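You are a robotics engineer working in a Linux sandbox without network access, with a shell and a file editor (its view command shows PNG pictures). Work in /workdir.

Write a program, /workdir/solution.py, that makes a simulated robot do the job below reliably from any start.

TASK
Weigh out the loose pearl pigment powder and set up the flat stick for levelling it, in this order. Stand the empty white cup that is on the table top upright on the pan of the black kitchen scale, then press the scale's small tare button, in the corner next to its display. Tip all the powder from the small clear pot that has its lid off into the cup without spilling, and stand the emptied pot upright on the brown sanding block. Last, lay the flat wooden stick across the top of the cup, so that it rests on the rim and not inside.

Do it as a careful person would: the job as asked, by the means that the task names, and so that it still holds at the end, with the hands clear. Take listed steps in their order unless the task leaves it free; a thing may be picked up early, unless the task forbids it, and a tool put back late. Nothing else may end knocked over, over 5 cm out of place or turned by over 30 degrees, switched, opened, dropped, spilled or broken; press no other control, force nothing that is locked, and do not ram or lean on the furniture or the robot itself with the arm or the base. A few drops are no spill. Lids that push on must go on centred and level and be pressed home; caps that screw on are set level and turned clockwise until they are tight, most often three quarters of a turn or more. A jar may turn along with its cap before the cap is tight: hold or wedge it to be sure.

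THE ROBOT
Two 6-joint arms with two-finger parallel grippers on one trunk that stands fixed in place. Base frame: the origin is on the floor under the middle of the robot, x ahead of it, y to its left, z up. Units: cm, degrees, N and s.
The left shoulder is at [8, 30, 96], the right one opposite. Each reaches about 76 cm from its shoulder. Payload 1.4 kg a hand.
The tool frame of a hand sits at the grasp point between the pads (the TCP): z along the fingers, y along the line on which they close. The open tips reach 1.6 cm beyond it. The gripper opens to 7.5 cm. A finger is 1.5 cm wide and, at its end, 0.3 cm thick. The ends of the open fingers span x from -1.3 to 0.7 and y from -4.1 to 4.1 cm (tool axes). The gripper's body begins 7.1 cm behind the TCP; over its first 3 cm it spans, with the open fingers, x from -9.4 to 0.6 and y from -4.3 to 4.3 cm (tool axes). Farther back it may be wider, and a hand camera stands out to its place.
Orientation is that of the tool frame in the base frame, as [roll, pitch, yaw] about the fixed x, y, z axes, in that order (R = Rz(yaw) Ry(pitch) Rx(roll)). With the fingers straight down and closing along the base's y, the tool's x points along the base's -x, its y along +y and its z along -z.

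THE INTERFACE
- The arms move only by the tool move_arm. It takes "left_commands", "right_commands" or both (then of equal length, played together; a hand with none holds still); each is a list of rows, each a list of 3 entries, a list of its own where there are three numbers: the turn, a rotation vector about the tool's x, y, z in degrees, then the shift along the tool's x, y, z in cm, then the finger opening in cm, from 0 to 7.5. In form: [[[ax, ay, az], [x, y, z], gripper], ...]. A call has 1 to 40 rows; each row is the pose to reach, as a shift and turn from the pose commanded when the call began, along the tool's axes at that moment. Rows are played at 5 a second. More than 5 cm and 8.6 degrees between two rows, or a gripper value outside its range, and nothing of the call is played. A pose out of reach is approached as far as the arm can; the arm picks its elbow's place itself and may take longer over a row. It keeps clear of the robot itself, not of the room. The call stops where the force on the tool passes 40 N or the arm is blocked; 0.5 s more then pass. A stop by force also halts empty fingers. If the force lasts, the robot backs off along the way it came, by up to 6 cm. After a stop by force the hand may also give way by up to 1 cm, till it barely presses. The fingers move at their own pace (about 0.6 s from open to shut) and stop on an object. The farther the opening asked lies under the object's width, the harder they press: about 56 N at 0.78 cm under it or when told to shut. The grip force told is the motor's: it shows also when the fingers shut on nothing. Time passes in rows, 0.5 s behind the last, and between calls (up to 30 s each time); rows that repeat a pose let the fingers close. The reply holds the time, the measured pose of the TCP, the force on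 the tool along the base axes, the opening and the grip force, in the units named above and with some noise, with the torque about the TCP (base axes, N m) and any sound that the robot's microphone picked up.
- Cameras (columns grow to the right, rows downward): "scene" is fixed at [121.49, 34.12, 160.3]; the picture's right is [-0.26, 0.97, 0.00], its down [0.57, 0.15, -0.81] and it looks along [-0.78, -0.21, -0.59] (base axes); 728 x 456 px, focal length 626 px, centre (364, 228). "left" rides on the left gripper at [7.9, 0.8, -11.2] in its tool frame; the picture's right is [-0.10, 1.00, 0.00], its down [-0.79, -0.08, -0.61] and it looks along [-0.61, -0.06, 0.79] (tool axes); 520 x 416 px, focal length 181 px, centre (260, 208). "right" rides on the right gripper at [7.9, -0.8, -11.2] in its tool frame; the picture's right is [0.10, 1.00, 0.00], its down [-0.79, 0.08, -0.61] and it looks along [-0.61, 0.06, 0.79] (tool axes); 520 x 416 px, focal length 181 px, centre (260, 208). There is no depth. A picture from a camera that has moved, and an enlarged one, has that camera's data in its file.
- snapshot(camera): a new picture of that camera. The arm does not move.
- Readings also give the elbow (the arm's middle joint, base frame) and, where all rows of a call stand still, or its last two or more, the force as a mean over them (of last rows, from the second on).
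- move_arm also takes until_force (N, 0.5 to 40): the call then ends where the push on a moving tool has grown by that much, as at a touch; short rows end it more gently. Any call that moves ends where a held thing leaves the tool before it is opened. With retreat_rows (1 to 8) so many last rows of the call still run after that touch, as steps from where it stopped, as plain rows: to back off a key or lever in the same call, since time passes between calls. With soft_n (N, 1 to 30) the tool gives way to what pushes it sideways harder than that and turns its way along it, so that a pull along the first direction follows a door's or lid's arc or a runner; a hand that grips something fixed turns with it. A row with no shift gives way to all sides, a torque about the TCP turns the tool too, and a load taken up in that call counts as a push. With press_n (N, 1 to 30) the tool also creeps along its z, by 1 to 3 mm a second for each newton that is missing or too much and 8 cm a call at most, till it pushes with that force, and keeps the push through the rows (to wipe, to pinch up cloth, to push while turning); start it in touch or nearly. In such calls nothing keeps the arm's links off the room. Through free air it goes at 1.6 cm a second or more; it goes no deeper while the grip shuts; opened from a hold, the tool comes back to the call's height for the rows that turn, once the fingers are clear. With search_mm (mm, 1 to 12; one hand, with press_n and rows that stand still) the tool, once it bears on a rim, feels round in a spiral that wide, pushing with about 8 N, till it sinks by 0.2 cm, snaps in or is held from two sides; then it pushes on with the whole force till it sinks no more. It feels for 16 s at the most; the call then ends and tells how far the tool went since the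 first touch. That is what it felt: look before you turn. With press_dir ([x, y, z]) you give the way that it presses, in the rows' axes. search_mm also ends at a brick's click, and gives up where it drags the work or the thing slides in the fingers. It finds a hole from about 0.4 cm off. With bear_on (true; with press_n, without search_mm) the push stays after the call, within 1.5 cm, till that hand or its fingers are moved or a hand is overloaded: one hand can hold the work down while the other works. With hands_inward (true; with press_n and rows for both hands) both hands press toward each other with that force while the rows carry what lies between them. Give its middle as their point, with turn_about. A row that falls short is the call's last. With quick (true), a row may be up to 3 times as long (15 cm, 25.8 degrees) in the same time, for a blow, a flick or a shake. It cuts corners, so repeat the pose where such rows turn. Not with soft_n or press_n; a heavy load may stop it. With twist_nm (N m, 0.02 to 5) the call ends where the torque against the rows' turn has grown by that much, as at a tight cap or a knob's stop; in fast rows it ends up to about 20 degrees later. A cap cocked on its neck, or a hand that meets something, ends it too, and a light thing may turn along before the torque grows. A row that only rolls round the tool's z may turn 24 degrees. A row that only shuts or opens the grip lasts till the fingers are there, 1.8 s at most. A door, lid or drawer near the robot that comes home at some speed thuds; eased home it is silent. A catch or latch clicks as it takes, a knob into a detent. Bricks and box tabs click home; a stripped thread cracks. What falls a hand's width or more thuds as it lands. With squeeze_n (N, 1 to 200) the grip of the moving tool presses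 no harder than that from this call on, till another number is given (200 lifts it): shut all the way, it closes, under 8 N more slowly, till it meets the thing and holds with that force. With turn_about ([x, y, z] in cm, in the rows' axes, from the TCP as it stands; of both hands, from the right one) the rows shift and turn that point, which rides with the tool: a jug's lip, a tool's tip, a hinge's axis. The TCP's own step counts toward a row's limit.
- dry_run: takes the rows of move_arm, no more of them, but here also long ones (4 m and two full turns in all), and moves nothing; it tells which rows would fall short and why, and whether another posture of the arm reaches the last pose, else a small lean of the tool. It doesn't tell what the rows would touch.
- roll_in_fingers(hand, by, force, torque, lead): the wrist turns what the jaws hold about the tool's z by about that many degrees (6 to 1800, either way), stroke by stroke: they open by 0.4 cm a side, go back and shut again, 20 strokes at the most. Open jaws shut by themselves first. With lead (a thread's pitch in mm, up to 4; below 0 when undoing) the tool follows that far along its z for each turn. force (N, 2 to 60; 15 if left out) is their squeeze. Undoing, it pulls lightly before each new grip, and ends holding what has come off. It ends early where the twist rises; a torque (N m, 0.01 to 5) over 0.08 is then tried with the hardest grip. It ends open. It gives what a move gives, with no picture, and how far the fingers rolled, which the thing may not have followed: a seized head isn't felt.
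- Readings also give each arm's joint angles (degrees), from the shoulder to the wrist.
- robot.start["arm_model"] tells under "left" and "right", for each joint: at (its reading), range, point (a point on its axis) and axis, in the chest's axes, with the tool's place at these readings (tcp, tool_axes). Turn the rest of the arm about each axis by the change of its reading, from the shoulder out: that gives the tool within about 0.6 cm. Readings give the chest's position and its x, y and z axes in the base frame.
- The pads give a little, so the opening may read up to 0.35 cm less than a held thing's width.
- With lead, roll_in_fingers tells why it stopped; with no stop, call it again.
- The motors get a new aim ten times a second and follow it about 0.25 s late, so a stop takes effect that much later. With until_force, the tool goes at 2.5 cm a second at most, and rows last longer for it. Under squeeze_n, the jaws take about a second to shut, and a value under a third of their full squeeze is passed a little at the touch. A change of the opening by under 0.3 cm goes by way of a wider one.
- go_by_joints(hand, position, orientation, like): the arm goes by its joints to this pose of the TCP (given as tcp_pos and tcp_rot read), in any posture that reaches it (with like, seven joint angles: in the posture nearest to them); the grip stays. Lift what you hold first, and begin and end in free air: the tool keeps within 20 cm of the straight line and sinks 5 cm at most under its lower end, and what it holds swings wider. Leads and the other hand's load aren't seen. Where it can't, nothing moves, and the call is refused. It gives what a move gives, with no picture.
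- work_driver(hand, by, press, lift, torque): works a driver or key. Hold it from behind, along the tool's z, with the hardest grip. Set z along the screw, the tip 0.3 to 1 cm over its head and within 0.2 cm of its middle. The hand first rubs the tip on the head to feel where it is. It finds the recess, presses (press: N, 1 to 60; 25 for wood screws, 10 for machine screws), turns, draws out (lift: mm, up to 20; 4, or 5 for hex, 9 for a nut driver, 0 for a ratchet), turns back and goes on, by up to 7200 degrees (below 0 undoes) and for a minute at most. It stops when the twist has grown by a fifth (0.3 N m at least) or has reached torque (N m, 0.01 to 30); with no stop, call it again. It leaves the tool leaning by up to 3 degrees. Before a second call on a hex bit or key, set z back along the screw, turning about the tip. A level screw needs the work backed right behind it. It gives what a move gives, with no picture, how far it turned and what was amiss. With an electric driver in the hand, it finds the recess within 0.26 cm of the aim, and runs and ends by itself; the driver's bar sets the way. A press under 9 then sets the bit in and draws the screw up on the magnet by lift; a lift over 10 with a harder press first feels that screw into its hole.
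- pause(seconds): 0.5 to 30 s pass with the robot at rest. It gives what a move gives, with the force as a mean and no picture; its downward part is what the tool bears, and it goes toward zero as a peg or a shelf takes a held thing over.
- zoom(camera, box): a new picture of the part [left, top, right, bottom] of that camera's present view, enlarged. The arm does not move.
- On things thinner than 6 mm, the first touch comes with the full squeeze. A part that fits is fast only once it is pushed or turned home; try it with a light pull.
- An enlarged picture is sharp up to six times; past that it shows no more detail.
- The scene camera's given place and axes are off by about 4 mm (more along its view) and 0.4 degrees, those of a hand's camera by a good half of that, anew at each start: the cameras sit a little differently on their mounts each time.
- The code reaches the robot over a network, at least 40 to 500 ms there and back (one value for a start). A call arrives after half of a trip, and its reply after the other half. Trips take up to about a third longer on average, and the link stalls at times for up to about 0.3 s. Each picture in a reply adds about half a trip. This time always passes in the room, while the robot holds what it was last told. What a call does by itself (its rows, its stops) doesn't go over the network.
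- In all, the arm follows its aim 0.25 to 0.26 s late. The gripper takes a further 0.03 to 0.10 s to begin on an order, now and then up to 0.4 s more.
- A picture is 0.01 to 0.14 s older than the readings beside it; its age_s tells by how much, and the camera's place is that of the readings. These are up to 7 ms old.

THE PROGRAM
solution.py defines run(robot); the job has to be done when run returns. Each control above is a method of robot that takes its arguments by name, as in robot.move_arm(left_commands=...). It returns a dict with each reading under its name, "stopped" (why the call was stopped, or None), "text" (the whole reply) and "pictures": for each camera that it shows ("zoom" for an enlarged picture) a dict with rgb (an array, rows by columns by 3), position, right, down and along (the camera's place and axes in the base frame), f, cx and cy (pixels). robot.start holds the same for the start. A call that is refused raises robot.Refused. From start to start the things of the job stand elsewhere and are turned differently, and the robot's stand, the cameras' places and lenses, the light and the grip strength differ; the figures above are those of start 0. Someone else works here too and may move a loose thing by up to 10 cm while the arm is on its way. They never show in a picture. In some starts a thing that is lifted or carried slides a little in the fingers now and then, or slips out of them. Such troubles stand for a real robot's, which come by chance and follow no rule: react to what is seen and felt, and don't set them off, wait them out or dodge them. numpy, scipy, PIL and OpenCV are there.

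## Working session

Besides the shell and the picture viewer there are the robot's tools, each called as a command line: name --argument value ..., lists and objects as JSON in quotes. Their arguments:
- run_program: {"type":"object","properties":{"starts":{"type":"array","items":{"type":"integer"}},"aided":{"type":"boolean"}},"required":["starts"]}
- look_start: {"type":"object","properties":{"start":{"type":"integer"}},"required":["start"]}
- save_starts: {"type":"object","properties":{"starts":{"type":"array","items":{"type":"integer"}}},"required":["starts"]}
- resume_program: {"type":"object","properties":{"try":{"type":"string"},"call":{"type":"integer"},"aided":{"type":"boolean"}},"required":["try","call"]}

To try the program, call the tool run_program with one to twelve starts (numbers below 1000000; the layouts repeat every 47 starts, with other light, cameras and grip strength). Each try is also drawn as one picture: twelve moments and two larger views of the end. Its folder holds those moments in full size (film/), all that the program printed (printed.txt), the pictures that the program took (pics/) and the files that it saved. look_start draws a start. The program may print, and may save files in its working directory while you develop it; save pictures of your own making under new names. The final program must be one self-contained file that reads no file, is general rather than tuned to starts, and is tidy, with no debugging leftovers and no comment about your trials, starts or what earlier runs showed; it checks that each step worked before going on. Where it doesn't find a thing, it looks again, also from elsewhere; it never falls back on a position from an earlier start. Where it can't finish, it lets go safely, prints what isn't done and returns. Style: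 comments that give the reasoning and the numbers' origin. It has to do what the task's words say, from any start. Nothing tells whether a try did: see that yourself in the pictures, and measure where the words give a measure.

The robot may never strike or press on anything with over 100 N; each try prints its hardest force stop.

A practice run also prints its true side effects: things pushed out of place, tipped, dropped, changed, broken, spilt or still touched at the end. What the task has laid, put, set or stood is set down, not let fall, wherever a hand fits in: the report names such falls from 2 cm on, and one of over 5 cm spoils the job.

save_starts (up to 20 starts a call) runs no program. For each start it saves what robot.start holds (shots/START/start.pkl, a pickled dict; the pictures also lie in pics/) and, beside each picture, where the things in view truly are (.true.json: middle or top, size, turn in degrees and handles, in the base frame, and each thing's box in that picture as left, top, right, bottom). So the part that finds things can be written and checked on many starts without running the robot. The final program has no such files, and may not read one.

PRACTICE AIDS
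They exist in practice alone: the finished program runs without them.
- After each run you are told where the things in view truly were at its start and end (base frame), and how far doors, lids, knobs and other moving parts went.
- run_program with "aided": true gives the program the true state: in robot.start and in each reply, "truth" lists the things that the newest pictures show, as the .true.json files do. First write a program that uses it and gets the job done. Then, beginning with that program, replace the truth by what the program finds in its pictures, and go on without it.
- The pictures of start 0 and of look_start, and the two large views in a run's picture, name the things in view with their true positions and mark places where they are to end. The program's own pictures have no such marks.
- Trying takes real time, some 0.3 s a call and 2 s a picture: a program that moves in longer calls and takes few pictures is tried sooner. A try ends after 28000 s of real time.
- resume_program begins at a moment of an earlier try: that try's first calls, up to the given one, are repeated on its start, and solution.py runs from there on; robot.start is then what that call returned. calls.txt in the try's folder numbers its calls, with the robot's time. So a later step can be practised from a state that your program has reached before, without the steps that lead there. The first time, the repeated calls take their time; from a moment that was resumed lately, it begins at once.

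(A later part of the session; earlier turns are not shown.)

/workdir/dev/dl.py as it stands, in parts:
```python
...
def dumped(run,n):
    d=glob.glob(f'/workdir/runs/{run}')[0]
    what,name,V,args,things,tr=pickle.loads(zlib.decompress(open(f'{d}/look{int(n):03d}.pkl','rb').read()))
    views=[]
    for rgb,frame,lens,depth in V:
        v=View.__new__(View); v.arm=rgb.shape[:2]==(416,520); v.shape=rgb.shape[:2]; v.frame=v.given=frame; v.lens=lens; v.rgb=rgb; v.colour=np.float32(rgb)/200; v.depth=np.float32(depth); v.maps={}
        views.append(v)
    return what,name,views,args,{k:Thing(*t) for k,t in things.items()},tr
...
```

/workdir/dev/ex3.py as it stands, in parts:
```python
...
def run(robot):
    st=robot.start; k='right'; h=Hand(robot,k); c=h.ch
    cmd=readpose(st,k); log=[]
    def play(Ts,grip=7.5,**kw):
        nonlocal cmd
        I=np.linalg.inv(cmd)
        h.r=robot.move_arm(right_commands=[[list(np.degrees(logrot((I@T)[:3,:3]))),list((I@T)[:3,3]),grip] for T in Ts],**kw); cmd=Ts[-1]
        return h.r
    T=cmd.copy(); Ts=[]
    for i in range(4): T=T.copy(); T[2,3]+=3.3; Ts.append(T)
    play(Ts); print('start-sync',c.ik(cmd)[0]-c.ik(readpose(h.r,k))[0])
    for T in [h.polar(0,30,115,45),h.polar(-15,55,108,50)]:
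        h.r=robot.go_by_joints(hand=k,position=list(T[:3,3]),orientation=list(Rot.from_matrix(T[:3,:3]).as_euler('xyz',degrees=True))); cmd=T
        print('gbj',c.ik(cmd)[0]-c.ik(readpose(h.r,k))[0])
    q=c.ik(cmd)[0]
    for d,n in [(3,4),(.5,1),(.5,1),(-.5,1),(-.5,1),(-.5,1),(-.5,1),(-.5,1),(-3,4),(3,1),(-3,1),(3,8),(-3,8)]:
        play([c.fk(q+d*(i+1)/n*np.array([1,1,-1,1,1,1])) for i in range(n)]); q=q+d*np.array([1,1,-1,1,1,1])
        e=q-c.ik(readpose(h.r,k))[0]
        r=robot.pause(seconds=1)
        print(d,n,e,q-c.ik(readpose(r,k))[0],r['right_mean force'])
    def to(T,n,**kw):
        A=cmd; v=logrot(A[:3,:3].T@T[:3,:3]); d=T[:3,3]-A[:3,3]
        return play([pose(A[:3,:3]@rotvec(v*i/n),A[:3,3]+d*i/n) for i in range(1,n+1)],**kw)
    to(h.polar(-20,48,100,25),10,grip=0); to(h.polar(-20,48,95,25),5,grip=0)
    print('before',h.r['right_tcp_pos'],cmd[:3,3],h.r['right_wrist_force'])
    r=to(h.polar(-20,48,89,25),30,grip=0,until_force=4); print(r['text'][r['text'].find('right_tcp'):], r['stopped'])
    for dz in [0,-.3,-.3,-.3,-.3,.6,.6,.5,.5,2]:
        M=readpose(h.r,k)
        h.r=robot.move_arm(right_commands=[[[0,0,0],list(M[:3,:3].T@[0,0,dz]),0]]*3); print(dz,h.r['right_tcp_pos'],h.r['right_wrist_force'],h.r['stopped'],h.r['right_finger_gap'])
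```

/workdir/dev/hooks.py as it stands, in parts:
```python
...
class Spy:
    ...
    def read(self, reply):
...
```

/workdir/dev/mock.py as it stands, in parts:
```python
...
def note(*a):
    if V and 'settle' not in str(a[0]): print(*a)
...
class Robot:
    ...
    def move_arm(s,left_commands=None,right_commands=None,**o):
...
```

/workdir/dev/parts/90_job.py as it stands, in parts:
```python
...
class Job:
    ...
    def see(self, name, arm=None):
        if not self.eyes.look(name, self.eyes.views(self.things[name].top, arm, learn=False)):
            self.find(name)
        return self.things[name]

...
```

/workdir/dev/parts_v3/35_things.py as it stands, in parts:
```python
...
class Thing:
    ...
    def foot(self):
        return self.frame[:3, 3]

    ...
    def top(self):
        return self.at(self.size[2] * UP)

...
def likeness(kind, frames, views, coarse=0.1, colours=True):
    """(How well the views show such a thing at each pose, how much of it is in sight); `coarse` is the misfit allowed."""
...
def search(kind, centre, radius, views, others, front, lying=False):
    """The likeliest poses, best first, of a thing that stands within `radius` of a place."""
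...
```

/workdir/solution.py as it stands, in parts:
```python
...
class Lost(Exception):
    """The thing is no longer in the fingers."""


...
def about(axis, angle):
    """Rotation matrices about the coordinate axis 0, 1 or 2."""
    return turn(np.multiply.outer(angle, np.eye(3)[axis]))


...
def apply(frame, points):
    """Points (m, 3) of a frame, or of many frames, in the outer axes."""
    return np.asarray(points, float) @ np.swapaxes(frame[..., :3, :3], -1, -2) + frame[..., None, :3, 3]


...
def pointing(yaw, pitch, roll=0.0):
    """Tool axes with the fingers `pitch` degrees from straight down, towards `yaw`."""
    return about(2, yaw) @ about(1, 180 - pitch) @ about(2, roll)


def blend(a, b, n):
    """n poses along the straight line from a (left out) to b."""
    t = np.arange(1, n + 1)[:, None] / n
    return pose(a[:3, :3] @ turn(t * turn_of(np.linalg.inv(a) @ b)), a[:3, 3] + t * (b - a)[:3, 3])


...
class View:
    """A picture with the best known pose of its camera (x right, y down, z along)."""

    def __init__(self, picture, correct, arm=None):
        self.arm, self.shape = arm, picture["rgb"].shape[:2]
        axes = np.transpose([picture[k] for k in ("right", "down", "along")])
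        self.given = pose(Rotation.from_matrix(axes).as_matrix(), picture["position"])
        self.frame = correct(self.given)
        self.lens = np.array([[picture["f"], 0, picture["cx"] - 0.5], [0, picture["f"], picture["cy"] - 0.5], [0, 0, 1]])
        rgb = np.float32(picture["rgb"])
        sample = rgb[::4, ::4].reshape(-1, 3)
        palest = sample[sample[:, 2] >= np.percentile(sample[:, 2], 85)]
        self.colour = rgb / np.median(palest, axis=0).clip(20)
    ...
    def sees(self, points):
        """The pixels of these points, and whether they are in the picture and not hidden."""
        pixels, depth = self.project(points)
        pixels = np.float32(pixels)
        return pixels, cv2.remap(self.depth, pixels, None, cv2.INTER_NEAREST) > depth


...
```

View /workdir/dev/m0.png

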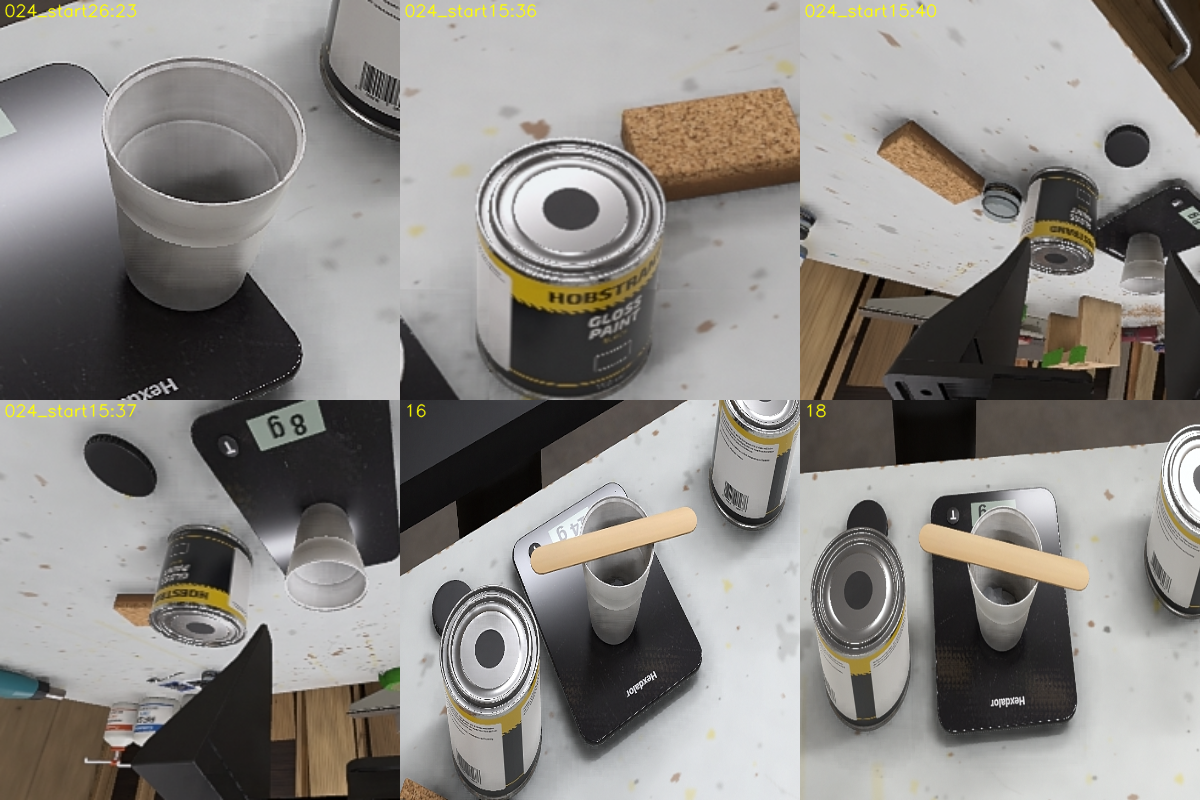

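```bash
cd /workdir && cat > dev/t19.py <<'E'
exec(open('/workdir/dev/dl.py').read().split("if __name__")[0])
r=sys.argv[1]; ns=list(map(int,sys.argv[2:]))
V=[]
for k,n in enumerate(ns):
    what,name,views,args,things,tr=dumped(r,n); V+=views
    if k in (0,3,6) or k==len(ns)-1:
        O=[t for m,t in things.items() if m!=name]; t0=time.time()
        for lying in (False,True):
            f=search('pot',np.array([55.,0,90]),60,V,O,33,lying)
            print(r,len(V),lying,[(t.foot.round(1).tolist(),round(float(t.score),2),round(float(likeness('pot',t.frame[None],V)[1][0]),1)) for t in f[:3]],round(time.time()-t0))
print('truth',tr['pot'])
E
grep -c "^seek pot" runs/019_start{2,7,8}/log.txt; grep -h -A1 "^seek pot" runs/019_start{2,7,8}/log.txt | grep "#" | cut -c1-30 | tr '\n' ' '; python3 dev/t19.py 024_start15 36 37 38 39 40 41 42; grep -A40 "^LOST" runs/024_start7/log.txt | grep -v "settle\|^cal\|^far\|File\|    [a-z]" | cut -c1-200
```

```text
runs/019_start2/log.txt:3
runs/019_start7/log.txt:3
runs/019_start8/log.txt:3
     #8 call 6 t=7 err [-0.43       #16 call 38 t=110 err [-0      #36 call 127 t=306 err [-      #8 call 6 t=7 err [0.35 0      #16 call 38 t=108 err [-0      #36 call 127 t=294 err [       #8 call 6 t=7 err [ 1.08       #15 call 37 t=101 err [-0      #36 call 126 t=291 err [  024_start15 1 False [([56.8, 15.4, 91.8], 0.12, 0.3), ([63.8, -4.1, 90.0], -0.02, 0.2), ([65.3, -1.5, 90.0], -0.05, 0.2)] 1
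024_start15 1 True [([55.7, 16.6, 94.6], 0.17, 0.4), ([68.5, 0.8, 92.8], 0.08, 0.3), ([69.4, -0.9, 92.8], 0.08, 0.3)] 11
024_start15 4 False [([57.3, 15.3, 91.8], 0.04, 0.3), ([54.7, 41.9, 90.0], -0.0, 0.3), ([58.3, 16.0, 91.8], -0.07, 0.1)] 4
024_start15 4 True [([55.7, 16.6, 94.6], 0.12, 0.4), ([54.0, 11.6, 94.6], 0.08, 0.6), ([58.0, 12.3, 94.6], 0.07, 0.4)] 45
024_start15 7 False [([61.5, -4.0, 90.0], 0.1, 1.8), ([41.4, 18.9, 91.8], -0.31, 3.1), ([40.9, 17.5, 91.8], -0.34, 3.0)] 6
024_start15 7 True [([63.0, 7.2, 92.8], 0.04, 0.7), ([57.8, 49.4, 92.8], 0.03, 0.4), ([58.6, 51.0, 92.8], 0.03, 0.5)] 75
truth (array([61.5, -3.9, 92.2]), [90.0, 94.4], -60.0, 0)
LOST pot None 0.0
route right [34.25  0.    8.69] [ 8.55 21.29]
seek pot [(array([47.03, -7.99, 90.  ]), -0.02, np.False_), (array([ 52.98, -19.74,  92.8 ]), 0.47, np.True_)]
     #36 call 126 t=318 err [0.05 0.33 0.01]
plan 40.87328541858807 right of 1
route right [49.89  0.    2.81] [21.17  2.81]
no match right
look pot [ 53.11 -19.68  92.8 ] 0.47 outline 0.49 rise 0.66
     #37 call 130 t=344 True err [0.1  0.42 0.01]
look pot [ 52.84 -19.78  92.8 ] 0.19 outline 0.19 rise 0.0
     #38 call 134 t=350 True err [0.13 0.25 0.01]
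gap 5.06
    TRUTH pot [ 52.5 -22.1  94.4] [90.5, 98.3] -12.0 95
in hand pot [ 52.53 -20.02  94.8 ] [-0.19 -0.33  0.25] [-0.13 -0.63  0.2 ] 0.22
     #39 call 138 t=358 err [-0.27 -0.1   0.23] expected err [0.12 0.11 0.1 ]
left behind -0.5231478765477554
release True 0.7
    TRUTH pot [ 51.8 -22.1 115.7] [113.1, 118.4] 51.0 7
    TRUTH pot [ 53.9 -14.1 117.9] [115.1, 120.6] 56.0 8
no match right
look tin 1 [ 55.02 -13.53  90.  ] 0.46 outline 0.48 rise 0.0
     #40 call 142 t=375 True err 
in hand pot [ 54.62 -13.44 117.18] [ 0.01  0.24 -0.1 ] [ 1.73 -0.78 -0.01] 0.0
     #41 call 142 t=375 err  expected err [0.73 0.44 1.58]
release True 0.7
    TRUTH pot [ 54.4 -13.9 104.4] [101.7, 107.2] 57.0 8
    TRUTH pot [ 54.4 -13.9 104.3] [101.5, 107.1] 57.0 10
    TRUTH pot [ 54.7 -13.8 104. ] [101.8, 106.2] 57.0 0
    TRUTH pot [ 54.5 -13.9 104. ] [101.8, 106.2] 56.0 0
look pot [ 54.42 -13.37 101.8 ] 0.26 outline 0.37 rise -0.44
     #42 call 151 t=389 True err [-0.08  0.53  0.  ]
--
LOST pot stopped in row 21 (right hand): the held thing left the tool; the commanded pose is now the measured one 2.92
route right [30.03  0.   11.76] [10.65 21.35]
seek pot [(array([ 53.5 , -23.78,  90.  ]), 0.38, np.False_), (array([ 56.11, -23.59,  92.8 ]), 0.24, np.True_)]
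     #46 call 171 t=427 err [0.1  0.32 0.  ]
plan 5.966687602005436 right of 9
route right [37.51  0.    2.24] [21.44  2.24]
look pot [ 53.44 -23.68  90.  ] 0.14 outline 0.35 rise 0.0
     #47 call 174 t=451 True err [0.04 0.42 0.  ]
look pot [ 53.53 -23.83  90.  ] 0.28 outline 0.33 rise 0.22
     #48 call 178 t=456 True err [0.13 0.27 0.  ]
gap 5.24
    TRUTH pot [ 53.3 -24.1  93.7] [91.4, 95.9] -38.0 1
in hand pot [ 53.35 -23.77  91.65] [0.01 0.15 0.1 ] [0.72 0.04 0.  ] 0.32
     #49 call 182 t=462 err [0.09 0.33 0.15] expected err [0.19 0.25 0.06]
left behind -0.1596222102851269
release False 0
    TRUTH pot [ 50.6 -31.8  98.7] [96.5, 100.9] -38.0 0
look block [ 50.58 -31.58  90.  ] 0.31 outline 0.4 rise 0.22
     #50 call 185 t=467 True err [0.18 0.42 0.  ]
in hand pot [ 50.83 -31.48  96.72] [ 0.28 -0.   -0.02] [-0.49  1.22  0.  ] 0.3
     #51 call 185 t=467 err [0.23 0.37 0.12] expected err [0.08 0.08 0.14]
release False 0
    TRUTH pot [ 50.3 -31.9  96.4] [94.1, 98.7] -38.0 1
    TRUTH pot [ 50.4 -32.   95.7] [93.4, 98.0] -38.0 1
    TRUTH pot [ 50.3 -31.9  95.2] [93.0, 97.5] -38.0 1
look pot [ 50.38 -31.55  93.  ] 0.27 outline 0.41 rise -0.22
     #52 call 192 t=478 True err [0.08 0.35 0.  ]
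plan 5.453685400226267 left of 21
route right [38.81  0.    2.89] [ 1.99 21.32]
route left [76.79  0.    2.49] [20.68  2.49]
```

```bash
cd /workdir && cp -r dev/parts dev/parts_v4 && cat > dev/parts/10_geo.py <<'E'
"""Weigh out the pigment: cup on the scale, tare, pour, pot on the block, stick across the cup.

Arm          models each arm, so that poses can be tried out before anything moves.
Calibration  corrects the arms' readings and the cameras' places from the paint spots on the bench.
Eyes         finds things by laying their outlines and colours over the pictures.
plan_...     choose the arm, the grip and the way that are in reach and clear of everything.
Job          does the steps, looks before and after each, and repeats one that has not held.

Units are cm, degrees and N. A pose is a 4 x 4 matrix, in the base frame unless said otherwise.
"""

import cv2
import numpy as np
from scipy.optimize import least_squares
from scipy.spatial.distance import cdist
from scipy.spatial.transform import Rotation

BENCH = 90.0  # height of the bench top
FAR = 87.0  # the strip of bench beyond this x is cluttered with tools, so it counts as a wall
UP = np.array([0.0, 0.0, 1.0])


class Trouble(Exception):
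    """A step cannot be finished."""


class Lost(Exception):
    """The thing is no longer in the fingers."""


class Hindered(Exception):
    """The thing is still held, but its step has to begin again. The arguments name what is missing."""


# ---------------------------------------------------------------------------------------------------- geometry
# Most of these take whole arrays of angles or poses, so that thousands of candidates are rated at once.


def turn(vector):
    """Rotation matrices of rotation vectors."""
    vector = np.asarray(vector, float)
    flat = Rotation.from_rotvec(vector.reshape(-1, 3), degrees=True).as_matrix()
    return flat.reshape(vector.shape + (3,))


def about(axis, angle):
    """Rotation matrices about the coordinate axis 0, 1 or 2."""
    return turn(np.multiply.outer(angle, np.eye(3)[axis]))


def turn_of(matrix):
    """Rotation vectors of rotation matrices or poses."""
    return Rotation.from_matrix(matrix[..., :3, :3]).as_rotvec(degrees=True)


def pose(rotation=np.eye(3), place=(0, 0, 0)):
    place = np.asarray(place, float)
    out = np.zeros(np.broadcast_shapes(rotation.shape[:-2], place.shape[:-1]) + (4, 4))
    out[..., :3, :3], out[..., :3, 3], out[..., 3, 3] = rotation, place, 1
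    return out


def shifted(frame, by):
    return pose(place=by) @ frame


def nudge(x):
    """The pose made of a small turn x[:3] and a shift x[3:6]."""
    return pose(turn(x[:3]), x[3:6])


def apply(frame, points):
    """Points (m, 3) of a frame, or of many frames, in the outer axes."""
    return np.asarray(points, float) @ np.swapaxes(frame[..., :3, :3], -1, -2) + frame[..., None, :3, 3]


def heading(angle):
    """The level unit vector at this angle from x."""
    angle = np.radians(angle)
    return np.stack([np.cos(angle), np.sin(angle), 0 * angle], -1)


def bearing(vector):
    return np.degrees(np.arctan2(vector[..., 1], vector[..., 0]))


def wrap(angle):
    return (angle + 180) % 360 - 180


def grid(*axes):
    """All combinations of these values, one a row."""
    return np.stack(np.meshgrid(*axes, indexing="ij"), -1).reshape(-1, len(axes)).astype(float)


def pointing(yaw, pitch, roll=0.0):
    """Tool axes with the fingers `pitch` degrees from straight down, towards `yaw`."""
    return about(2, yaw) @ about(1, 180 - pitch) @ about(2, roll)


def blend(a, b, n):
    """n poses along the straight line from a (left out) to b."""
    t = np.arange(1, n + 1)[:, None] / n
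    return pose(a[:3, :3] @ turn(t * turn_of(np.linalg.inv(a) @ b)), a[:3, 3] + t * (b - a)[:3, 3])


def line(a, b, step=1.0):
    """The straight way from a to b in steps of `step` cm, or three times as many degrees."""
    size = max(np.linalg.norm((b - a)[:3, 3]), np.linalg.norm(turn_of(np.linalg.inv(a) @ b)) / 3)
    return blend(a, b, int(size / step) + 1)
E
cat > dev/parts/20_arm.py <<'E'


# -------------------------------------------------------------------------------------------------------- arms

JOINTS = [0, 1, 3, 4, 5, 6]  # of the seven angles in a reading, the third never changes
# Friction keeps each joint about this many degrees behind its command; the loaded shoulder and elbow the most.
SLACK = np.array([0.25, 0.55, 0.45, 0.25, 0.3, 0.3])
MOST_ROWS = 40  # in one call


def hand_balls(gap):
    """The hand as balls (x, y, z, radius) in the tool frame, after the robot's description.

    The fingers are wedges that grow from their tips at z = 1.6 to the body at z = -7.1. Behind them come the
    body, the wrist, and the stalk that carries the camera on the +x side.
    """
    balls = []
    for z, back, thick in [(1.3, -0.6, 0.5), (0.5, -1.2, 0.6), (-0.5, -2.0, 0.9), (-2, -3.2, 1.6),
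                           (-3.8, -5.3, 2.4), (-5.8, -9.2, 3.0)]:
        r = thick / 2
        for x in np.linspace(0.7 - r, back + r, int((0.7 - back) / (1.6 * r + 0.3)) + 1):
            balls += [(x, side * (gap / 2 + r), z, r) for side in (-1, 1)]
    balls += [(x, y, -8.4, 1.7) for x in (-0.9, -4.4, -7.9) for y in (-3, 0, 3)]
    balls += [(-4.4, 0, z, 3.1) for z in (-11, -14, -17)]
    balls += [(x, 0, -12.2, 1.0) for x in (0, 2, 4, 6)]
    balls += [(8.6, y, -12.1, 1.8) for y in (-0.8, 0.8)]
    return np.array(balls)


class Arm:
    """One arm. `q` stands for its six joint readings; poses are true ones, with the calibration applied."""

    def __init__(self, robot, side):
        self.robot, self.side, self.reply = robot, side, robot.start
        self.out = 1 if side == "left" else -1
        self.grip, self.slack = 7.5, np.zeros(6)
        # Set by the calibration: the joints' zero errors, their give under load and the camera's seat.
        self.offset, self.sag, self.mount = np.zeros(6), np.zeros(6), np.eye(4)
        self.rise = 0.0  # what is left of the height error, as seen at the place of work
        model, chest = robot.start["arm_model"][side], np.array(robot.start["chest position"])
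        self.low, self.high = np.array(model["range"])[JOINTS].T
        self.zero = np.array(model["at"])[JOINTS]
        self.points = np.array(model["point"])[JOINTS] + chest
        self.axes = np.array(model["axis"])[JOINTS]
        tool = pose(Rotation.from_matrix(np.transpose(model["tool_axes"])).as_matrix(), model["tcp"] + chest)
        # Restate the model for the posture in which all axes lie along the base's; `inverse` builds on that.
        upright = np.array([0, 0, 0, 0, 90.0, 0])
        links = self.links(upright)
        self.tool = links[-1] @ tool
        self.points = np.array([apply(f, [p])[0] for f, p in zip(links, self.points)])
        self.axes = np.round([f[:3, :3] @ a for f, a in zip(links, self.axes)])
        self.zero = upright
        self.base = self.points[0]
        self.wrist = np.array([self.points[5, 0], self.base[1], self.points[4, 2]])

    def links(self, q):
        """How each link has moved from the model's posture."""
        frame, out = np.eye(4), []
        for j, (point, axis) in enumerate(zip(self.points, self.axes)):
            rotation = turn(np.multiply.outer(q[..., j] - self.zero[j], axis))
            frame = frame @ pose(rotation, point - rotation @ point)
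            out.append(frame)
        return out

    def forward(self, q):
        """The tool's pose as the robot reads it."""
        return self.links(q)[-1] @ self.tool

    def inverse(self, frame):
        """(Joint angles for a pose as read, how far the arm is short of its full stretch).

        The first joint swings an upright plane, the next three bend in it (complex numbers here), and the
        last two turn the hand about the wrist point.
        """
        hand = frame @ np.linalg.inv(self.tool)
        wrist = apply(hand, [self.wrist])[..., 0, :] - self.base
        swing = bearing(wrist)
        lean, yaw, roll = Rotation.from_matrix(about(2, -swing) @ hand[..., :3, :3]).as_euler("YXZ").T
        chain = np.diff(np.vstack([self.points[:4], self.wrist]), axis=0)
        foot, upper, fore, last = chain[:, 2] + 1j * chain[:, 0]
        w = wrist[..., 2] + 1j * np.hypot(wrist[..., 0], wrist[..., 1]) - foot - last * np.exp(1j * lean)
        cosine = (abs(w) ** 2 - abs(upper) ** 2 - abs(fore) ** 2) / (2 * abs(upper * fore))
        elbow = np.arccos(np.clip(cosine, -1, 1)) - np.angle(fore / upper)
        shoulder = np.angle(w / (upper + fore * np.exp(1j * elbow)))
        q = np.degrees(np.stack([np.radians(swing) * self.axes[0, 2], shoulder, elbow, lean - shoulder - elbow,
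                                 yaw * self.axes[4, 0], roll * self.axes[5, 2]], -1))
        q[..., 3] = wrap(q[..., 3])
        return q + self.zero, abs(upper) + abs(fore) - abs(w)

    def levers(self, q):
        """The lever of the hand's weight about each joint; a soft joint gives in proportion to it."""
        links = self.links(q)
        centre = apply(links[-1] @ self.tool, [(-4.4, 0, -10)])[..., 0, :]  # middle of the gripper's body
        return np.stack([(np.cross(centre - apply(f, [p])[..., 0, :], -UP) * (f[..., :3, :3] @ a)).sum(-1)
                         for f, p, a in zip(links, self.points, self.axes)], -1)

    def true_pose(self, q):
        return shifted(self.forward(q + self.offset + self.sag * self.levers(q)), self.rise * UP)

    def readings_for(self, frames):
        q = self.inverse(shifted(frames, -self.rise * UP))[0] - self.offset
        return q - self.sag * self.levers(q)

    def ease(self, frames):
        """Room left to the reach, in cm. 3 degrees to a joint's end count as 1 cm, after a margin of 2."""
        q, spare = self.inverse(frames)
        q = q - self.offset
        return np.minimum(spare, (np.minimum(q - self.low, self.high - q).min(-1) - 2) / 3)

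    def balls(self, frames, gap):
        """Hand, forearm (8 cm thick) and wrist motors at these tool poses, as (centres, radii)."""
        links = self.links(self.inverse(frames)[0])
        elbow, knuckle = self.points[2], self.points[3]
        hand = hand_balls(gap)
        parts = [apply(frames, hand[:, :3]),
                 apply(links[2], np.linspace(elbow, knuckle, 5)),
                 apply(links[3], [self.points[4] + (-1.5, 0, 0), self.points[4] + (-0.5, 0, -4.5)])]
        return np.concatenate(parts, -2), np.r_[hand[:, 3], [4.0] * 5, 3.7, 3.7]

    def body(self):
        """The whole arm as it stands, as balls a little larger than life, to mask it in pictures."""
        centres, radii = self.balls(self.now, self.gap)
        elbow, knuckle = centres[-7], centres[-3]
        limbs = np.concatenate([np.linspace(self.base, elbow, 10), np.linspace(elbow, knuckle, 10)])
        return np.concatenate([centres, limbs]), np.r_[radii + 0.35, [5.0] * 20]

    @property
    def q(self):
        """The angles come rounded to 0.1 degrees, so they are reckoned from the finer reading of the tool."""
        rotation = Rotation.from_euler("xyz", self.reply[self.side + "_tcp_rot"], degrees=True).as_matrix()
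        fine = self.inverse(pose(rotation, self.reply[self.side + "_tcp_pos"]))[0]
        rounded = np.array(self.reply[self.side + "_joint angles"])[JOINTS]
        return fine if abs(fine - rounded).max() < 0.3 else rounded

    @property
    def now(self):
        return self.true_pose(self.q)

    @property
    def gap(self):
        return self.reply[self.side + "_finger_gap"]

    def rows(self, joints):
        """The present aim and the poses to command for these joint readings, each led by the friction's slack."""
        here = self.q
        rows = [self.forward(here + self.slack)]
        for goal in joints:
            # Near full stretch a short step of the hand whips the elbow round, which sets a soft arm swinging.
            pace = np.interp(min(here[2], goal[2]), [40, 75], [1.5, 8])
            for q in np.linspace(here, goal, int(abs(goal[2] - here[2]) / pace) + 2)[1:]:
                self.slack = np.clip(self.slack + q - here, -SLACK, SLACK)
                rows.extend(line(rows[-1], self.forward(q + self.slack), 2.7))  # 8.1 degrees; 8.6 are allowed
                here = q
        return np.array(rows)

    def follow(self, frames):
        return play({self: self.readings_for(np.asarray(frames))})

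    def go(self, *goals, step=1.0):
        """Along straight lines through these poses, at `step` cm a row; False if stopped."""
        return self.follow(np.concatenate([line(a, b, step) for a, b in zip((self.now,) + goals, goals)]))

    def settle(self, goal, within):
        """Make up for what the tool has come to rest off its goal; False if stopped."""
        for _ in range(3):
            note("  settle", (self.now - goal)[:3, 3])
            if np.linalg.norm((self.now - goal)[:3, 3]) < within:
                break
            if not self.follow([goal]):
                return False
        return True

    def fingers(self, opening, rows, squeeze=200, steps=1):
        """Move the fingers in `steps` rows and wait `rows` more for them. A squeeze of 200 N means no limit."""
        openings = list(np.linspace(self.gap, opening, steps + 1)[1:].clip(0, 7.5)) + [opening] * rows
        self.grip = opening
        commands = [[[0, 0, 0], [0, 0, 0], float(g)] for g in openings]
        self.reply = self.robot.move_arm(**{self.side + "_commands": commands}, squeeze_n=squeeze)

    def polar(self, swing, distance, height, pitch, yaw, roll):
        """A tool pose given round the arm's base."""
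        place = self.base + distance * heading(swing)
        place[2] = height
        return pose(pointing(swing + yaw, pitch, roll), place)


def play(moves):
    """Play joint readings on one arm or on both; False if the robot stopped short."""
    rows = {arm: arm.rows(joints) for arm, joints in moves.items()}
    count = max(len(r) for r in rows.values())
    for k in range(1, count, MOST_ROWS):
        commands = {}
        for arm, r in rows.items():
            poses = r[np.minimum(np.arange(k - 1, min(k + MOST_ROWS, count)), len(r) - 1)]
            commands[arm.side + "_commands"] = [[turn_of(s).tolist(), s[:3, 3].tolist(), float(arm.grip)]
                                                for s in np.linalg.inv(poses[0]) @ poses[1:]]
        reply = arm.robot.move_arm(**commands)
        for arm in moves:
            arm.reply = reply
            arm.slack = arm.slack * (not reply["stopped"])  # after a stop the command is the measured pose
        if reply["stopped"]:
            note("stopped", reply["stopped"])
            return False
    return True
E
cat > dev/parts/25_view.py <<'E'


# ---------------------------------------------------------------------------------------------------- pictures

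NOTHING = 1e3  # the depth of a pixel that nothing hides


class View:
    """A picture with the best known pose of its camera (x right, y down, z along).

    `correct` turns the camera's pose as given into that pose; `holder` is the arm that carries the camera.
    """

    def __init__(self, picture, correct, arms, holder=None):
        self.arm, self.shape = holder, picture["rgb"].shape[:2]
        self.bodies = [arm.body() for arm in arms]
        axes = np.transpose([picture[k] for k in ("right", "down", "along")])
        self.given = pose(Rotation.from_matrix(axes).as_matrix(), picture["position"])
        self.frame = correct(self.given)
        f, cx, cy = picture["f"], picture["cx"] - 0.5, picture["cy"] - 0.5  # OpenCV counts from a pixel's middle
        self.lens = np.array([[f, 0, cx], [0, f, cy], [0, 0, 1]])
        # Exposure and colour cast vary. The palest part of a picture is the white bench, so that is set to 1.
        rgb = np.float32(picture["rgb"])
        sample = rgb[::4, ::4].reshape(-1, 3)
        palest = sample[sample[:, 2] >= np.percentile(sample[:, 2], 85)]
        self.colour = rgb / np.median(palest, axis=0).clip(20)
        self.rgb = np.uint8((200 * self.colour).clip(0, 255))
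        self.depth = np.full(self.shape, NOTHING, np.float32)
        self.maps = {}

    @property
    def eye(self):
        return self.frame[:3, 3]

    @property
    def hidden(self):
        return self.depth < NOTHING

    def project(self, points, frame=None):
        """(Pixels, depths); points behind the camera land far outside the picture."""
        frame = self.frame if frame is None else frame
        p = (points - frame[:3, 3]) @ (frame[:3, :3] @ self.lens.T)
        depth = np.maximum(p[..., 2], 0.5)
        return np.where(p[..., 2:] > 0.5, p[..., :2] / depth[..., None], -1e4), depth

    def rays(self, pixels):
        pixels = np.concatenate([pixels, np.ones(np.shape(pixels)[:-1] + (1,))], -1)
        return pixels @ (self.frame[:3, :3] @ np.linalg.inv(self.lens)).T

    def on_bench(self, pixels):
        rays = self.rays(pixels)
        return self.eye + rays * ((BENCH - self.eye[2]) / rays[..., 2:])

    def cover(self, solids):
        """Note that the arms and these sets of balls, and nothing else, hide what lies behind them."""
        points, radii = (np.concatenate(part) for part in zip(*self.bodies, *solids))
        pixels, depths = self.project(points)
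        self.depth = np.full(self.shape, NOTHING, np.float32)
        for k in np.argsort(-depths):
            if depths[k] > radii[k] + 0.5 and abs(pixels[k]).max() < 5e3:
                size = int(self.lens[0, 0] * radii[k] / depths[k])
                # 0.8 cm deeper than it is, so that a ball does not hide what merely touches it.
                cv2.circle(self.depth, pixels[k].astype(int).tolist(), size, depths[k] + 0.8, -1)

    def sees(self, points):
        """The pixels of these points, and whether they are in the picture and not hidden."""
        pixels, depth = self.project(points)
        pixels = np.float32(pixels)
        return pixels, cv2.remap(self.depth, pixels, None, cv2.INTER_NEAREST) > depth

    def edges(self, blur):
        """Edge directions as vectors at twice their angle, so that light and dark sides count alike.

        A white cup on a white bench has faint edges, so all that stand out from the grain get about the length
        1. Shadows and shading are told from edges by being just as steep in a much softer copy.
        """
        if blur not in self.maps:
            sigma = max(0.7, blur / 4)
            smooth = [cv2.GaussianBlur(np.sqrt(self.colour), (0, 0), s) for s in (sigma, 3 * sigma + 1)]
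            square, soft = (((cv2.Sobel(s, -1, 0, 1) - 1j * cv2.Sobel(s, -1, 1, 0)) ** 2).sum(2) for s in smooth)
            power = abs(square)
            sharp = (power - 1.5 * abs(soft)).clip(0)
            grain = 3 * np.percentile(power[::3, ::3], 35) + 0.002
            crest = cv2.dilate(sharp, np.ones((3, 3)))
            unit = square / (power + 1e-9) * sharp / (0.7 * sharp + 0.3 * crest + grain)
            field = cv2.GaussianBlur(np.float32(np.dstack([unit.real, unit.imag])), (0, 0), blur) * blur ** 0.7
            self.maps[blur] = field / np.linalg.norm(field, axis=2, keepdims=True).clip(1)
        return self.maps[blur]

    def paint(self, name, per_cm):
        """How far, from 0 to 1, each pixel is "dark", "pale", "warm" (wood, cork, yellow) or on a dark "line".

        The bench has lightness 1 and warmth 0. Each limit is a ramp, so that glare or shade costs only a little.
        """
        size = 2 * int(0.3 * per_cm + 1) + 1 if name == "line" else 0  # twice the width of the pot's black ring
        if (name, size) not in self.maps:
            red, _, blue = np.moveaxis(cv2.GaussianBlur(self.colour, (0, 0), 0.55), 2, 0) + 0.02
            warmth, light = 1 - blue / red, np.maximum(red, blue)
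            if name == "line":
                around = cv2.morphologyEx(light, cv2.MORPH_CLOSE, np.ones((size, size)))
                ramps = [(0.95 - light / around) / 0.25, (0.6 - light) / 0.15]
            else:
                ramps = {"dark": [(0.55 - light) / 0.2, (0.45 - warmth) / 0.15],
                         "pale": [(light - 0.25) / 0.15, (0.22 - abs(warmth)) / 0.08],
                         "warm": [(light - 0.25) / 0.1, (warmth - 0.1) / 0.1]}[name]
            self.maps[name, size] = np.float32(np.prod(np.clip(ramps, 0, 1), axis=0))
        return self.maps[name, size]


def mosaic(tiles):
    """One picture of the four quarter zooms, by rows. Each has its own exposure, evened out at the seams."""
    def joined(a, b):
        return np.hstack([a, b * np.median((a[:, -1] + 1.0) / (b[:, 0] + 1.0))])

    rows = [joined(a["rgb"], b["rgb"]).swapaxes(0, 1) for a, b in (tiles[:2], tiles[2:])]
    return dict(tiles[0], rgb=joined(*rows).swapaxes(0, 1))
E
cat > dev/parts/30_cal.py <<'E'


# ------------------------------------------------------------------------------------------------- calibration
# The hands are 2 to 6 degrees off their readings, which makes centimetres at the fingertips. The paint spots
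# on the bench serve as a target: the scene camera maps them, and each hand picture that is matched to this map
# tells where that hand truly is.


def speckles(rgb, size):
    """How much darker each pixel is than its surroundings; brown and yellow spots are darkest in blue."""
    blue = cv2.GaussianBlur(rgb[..., 2], (0, 0), 0.6)
    return np.clip(1 - blue / (cv2.medianBlur(blue, size) + 1.0), -0.05, 0.3).astype(np.float32)


def bare_bench(rgb, valid, size, margin):
    """The pixels that lie well inside light and nearly colourless areas."""
    smooth = cv2.medianBlur(rgb, size).astype(np.float32)
    value = smooth.max(2)
    pale = valid & (value > 0.55 * np.percentile(value[valid], 85)) & (value - smooth.min(2) < 0.22 * value)
    return cv2.erode(pale.astype(np.uint8), np.ones((margin, margin))) > 0


def peak_offset(before, at, after):
    """Where the parabola through three neighbouring values has its top."""
    return 0.5 * (before - after) / (before - 2 * at + after - 1e-9)


class BenchMap:
    """A plan of the spots, rows along x and columns along y, over all of the bench that the hands can see."""

    CORNER, SIZE = np.array([25.0, -85.0, BENCH]), (1130, 600)
    CELL = 0.15  # about one pixel of a hand camera at 30 cm

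    def __init__(self, view):
        self.source = view.frame
        warp, flags = self.homography(view), cv2.INTER_LINEAR | cv2.WARP_INVERSE_MAP
        flat = cv2.warpPerspective(view.rgb, warp, self.SIZE, flags=flags, borderMode=cv2.BORDER_REPLICATE)
        seen = cv2.warpPerspective(np.float32(~view.hidden), warp, self.SIZE, flags=flags) > 0.5
        self.valid = bare_bench(flat, seen, 21, 13)
        self.spots = speckles(flat, 25) * self.valid
        # The bench's near edge: the first row with some bench in it, less the margin that `bare_bench` cut off.
        self.front = self.CORNER[0] + self.CELL * np.argmax(self.valid.mean(1) > 0.15) - 1.5

    def homography(self, view):
        """From the plan's pixels to the picture's."""
        plan = np.column_stack([(0, self.CELL, 0), (self.CELL, 0, 0), self.CORNER - view.eye])
        return view.lens @ view.frame[:3, :3].T @ plan

    def scores(self, view, spots, reach, half, blur):
        """Pixels where spots are expected, and how well the patch round each fits at every shift within `reach`."""
        size, warp = view.shape[::-1], self.homography(view)
        doubled = np.array([[2, 0, 0.5], [0, 2, 0.5], [0, 0, 1]]) @ warp  # drawn large and shrunk, against aliasing
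        drawn = cv2.resize(cv2.warpPerspective(self.spots, doubled, (2 * size[0], 2 * size[1])), size,
                           interpolation=cv2.INTER_AREA)
        rays = view.rays(np.indices(size).T)
        valid = cv2.warpPerspective(np.uint8(self.valid), warp, size, flags=cv2.INTER_NEAREST) > 0
        valid &= (rays[..., 2] < -0.22 * np.linalg.norm(rays, axis=2)) & ~view.hidden  # grazing rays smear spots
        expected = cv2.GaussianBlur(drawn * valid, (0, 0), blur)
        seen = np.pad(cv2.GaussianBlur(spots, (0, 0), blur), reach)
        seen += np.random.default_rng(0).normal(0, 0.002, seen.shape).astype(np.float32)  # blank patches score 0
        valid[:half], valid[-half:], valid[:, :half], valid[:, -half:] = 0, 0, 0, 0
        corners = cv2.goodFeaturesToTrack(expected, 160, 0.01, 10, mask=np.uint8(valid), blockSize=7)
        corners = np.zeros((0, 2), int) if corners is None else corners.reshape(-1, 2).astype(int)
        maps = [cv2.matchTemplate(seen[v - half:v + half + 2 * reach + 1, u - half:u + half + 2 * reach + 1],
                                  expected[v - half:v + half + 1, u - half:u + half + 1], cv2.TM_CCOEFF_NORMED)
                for u, v in corners]
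        return corners, np.array(maps)

    def align_roughly(self, view, spots):
        """Turn view.frame by the turn under 10 degrees (40 pixels) on which most patches agree."""
        corners, maps = self.scores(view, spots, 40, 20, 1.6)
        if len(corners):
            votes = np.clip([cv2.dilate(m, np.ones((5, 5))) - 0.3 for m in maps], 0, 1) ** 2
            turns = grid(*[np.arange(-9.6, 10, 0.8)] * 3)
            turns = turn(turns[np.linalg.norm(turns, axis=1) < 10])
            p = view.rays(corners) @ view.frame[:3, :3] @ turns @ view.lens.T
            at = np.round(p[..., :2] / p[..., 2:] - corners + 40).astype(int)
            inside, at = ((at >= 0) & (at <= 80)).all(2), at.clip(0, 80)
            total = (votes[np.arange(len(corners)), at[..., 1], at[..., 0]] * inside).sum(1)
            view.frame = view.frame @ pose(turns[total.argmax()])

    def match(self, view, rough):
        """(Spots of the map, the pixels that show them), or None; moves view.frame to fit."""
        downward = (view.rays(np.indices(view.shape[::-1]).T)[..., 2] < -0.1) & ~view.hidden
        if downward.mean() < 0.05:
            return None
        spots, expected_eye = speckles(view.rgb, 19) * bare_bench(view.rgb, downward, 15, 9), view.eye
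        if rough:
            self.align_roughly(view, spots)
        for reach, half, blur in [(8, 14, 1.0), (3, 12, 0.7), (2, 12, 0.7)]:
            points, pixels = [], []
            for corner, m in zip(*self.scores(view, spots, reach, half, blur)):
                v, u = np.unravel_index(m.argmax(), m.shape)
                if m[v, u] > 0.55 and min(u, v) > 0 and max(u, v) < 2 * reach:
                    fine = u + peak_offset(*m[v, u - 1:u + 2]), v + peak_offset(*m[v - 1:v + 2, u])
                    points.append(view.on_bench(corner))
                    pixels.append(corner + fine - reach)
            if len(points) < 10:  # too few to outvote a false match in a pose of six unknowns
                return None
            points, pixels = np.array(points), np.array(pixels)

            def misfit(x):
                frame = view.frame @ nudge(x)
                return np.r_[(view.project(points, frame)[0] - pixels).ravel(), (frame[:3, 3] - expected_eye) / 2]

            fit = least_squares(misfit, np.zeros(6), loss="cauchy", f_scale=1.0 if reach > 4 else 0.4)
            view.frame = view.frame @ nudge(fit.x)
        good = np.linalg.norm(fit.fun[:-3].reshape(-1, 2), axis=1) < 0.8  # a true match is good to under a pixel
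        return (points[good], pixels[good]) if good.sum() >= 10 and good.mean() > 0.6 else None


class Calibration:
    """The errors of the scene camera and of both arms, fitted to all matched hand pictures so far."""

    # How large each error is likely to be, after the robot's description. The scene camera: 0.4 degrees and
    # 4 mm, more along its view. An arm: the joints' zeros (degrees, mostly in the light wrist), their give
    # (degrees per cm of lever), and its camera's seat, a good half of the scene camera's error.
    SCENE = [0.4, 0.4, 0.4, 0.4, 0.4, 0.8]
    ARM = [0.6, 0.6, 0.8, 3, 3, 3] + [0.001, 0.012, 0.012, 0.03, 0.03, 0.01] + [0.25] * 3 + [0.2, 0.2, 0.3]

    def __init__(self, arms):
        self.arms, self.map, self.records, self.scene = arms, None, [], np.eye(4)
        self.spread = np.array(self.SCENE + self.ARM * len(arms))
        self.x = np.zeros(len(self.spread))

    def adopt(self, x):
        x = x * self.spread
        self.scene = nudge(x[:6])
        for arm, part in zip(self.arms, x[6:].reshape(len(self.arms), -1)):
            arm.offset, arm.sag, arm.mount, arm.rise = part[:6], part[6:12], nudge(part[12:]), 0.0

    def count(self, arm):
        return sum(record["arm"] is arm for record in self.records)

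    def add(self, arm, view):
        """Keep a hand's picture for the fit; False if it cannot be matched to the bench."""
        q, believed = arm.q, view.frame
        matched = self.map.match(view, rough=self.count(arm) < 4)
        found, view.frame = view.frame, believed
        if matched is None:
            note("no match", arm.side)
            return False
        points, pixels = matched
        # A picture weighs by how firmly its spots, each good to 0.4 pixels, fix the camera's pose; but never as
        # better than 0.12 degrees and 0.7 mm, since the joints have some play that no model follows.
        base = view.project(points, found)[0]
        slope = np.transpose([(view.project(points, found @ nudge(d))[0] - base).ravel() / 0.01
                              for d in 0.01 * np.eye(6)])
        doubt = 0.4 ** 2 * np.linalg.inv(slope.T @ slope) + np.diag([0.12] * 3 + [0.07] * 3) ** 2
        source = self.map.source
        self.records.append({"arm": arm, "q": q, "view": view, "seat": np.linalg.inv(arm.forward(q)) @ view.given,
                             "rays": (points - source[:3, 3]) @ source[:3, :3], "pixels": pixels,
                             "weights": np.linalg.inv(np.linalg.cholesky(doubt)) @ np.linalg.pinv(slope)})
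        return True

    def misfits(self, x):
        self.adopt(x)
        scene, out = self.map.source @ self.scene, []
        for arm in self.arms:
            records = [r for r in self.records if r["arm"] is arm]
            tools = arm.true_pose(np.array([r["q"] for r in records])) if records else []
            for record, tool in zip(records, tools):
                rays = record["rays"] @ scene[:3, :3].T
                points = scene[:3, 3] + rays * ((BENCH - scene[2, 3]) / rays[:, 2:])
                pixels = record["view"].project(points, tool @ record["seat"] @ arm.mount)[0]
                out.append(record["weights"] @ (pixels - record["pixels"]).ravel())
        return np.concatenate(out + [x])

    def solve(self):
        fit = least_squares(self.misfits, self.x, loss="soft_l1", f_scale=2.0, ftol=1e-3)
        self.x = fit.x
        self.adopt(self.x)
        note("cal", [len(r["pixels"]) for r in self.records], np.linalg.norm(fit.fun[:-len(self.x)].reshape(-1, 6), axis=1))
E
```

```text
(no output)
```

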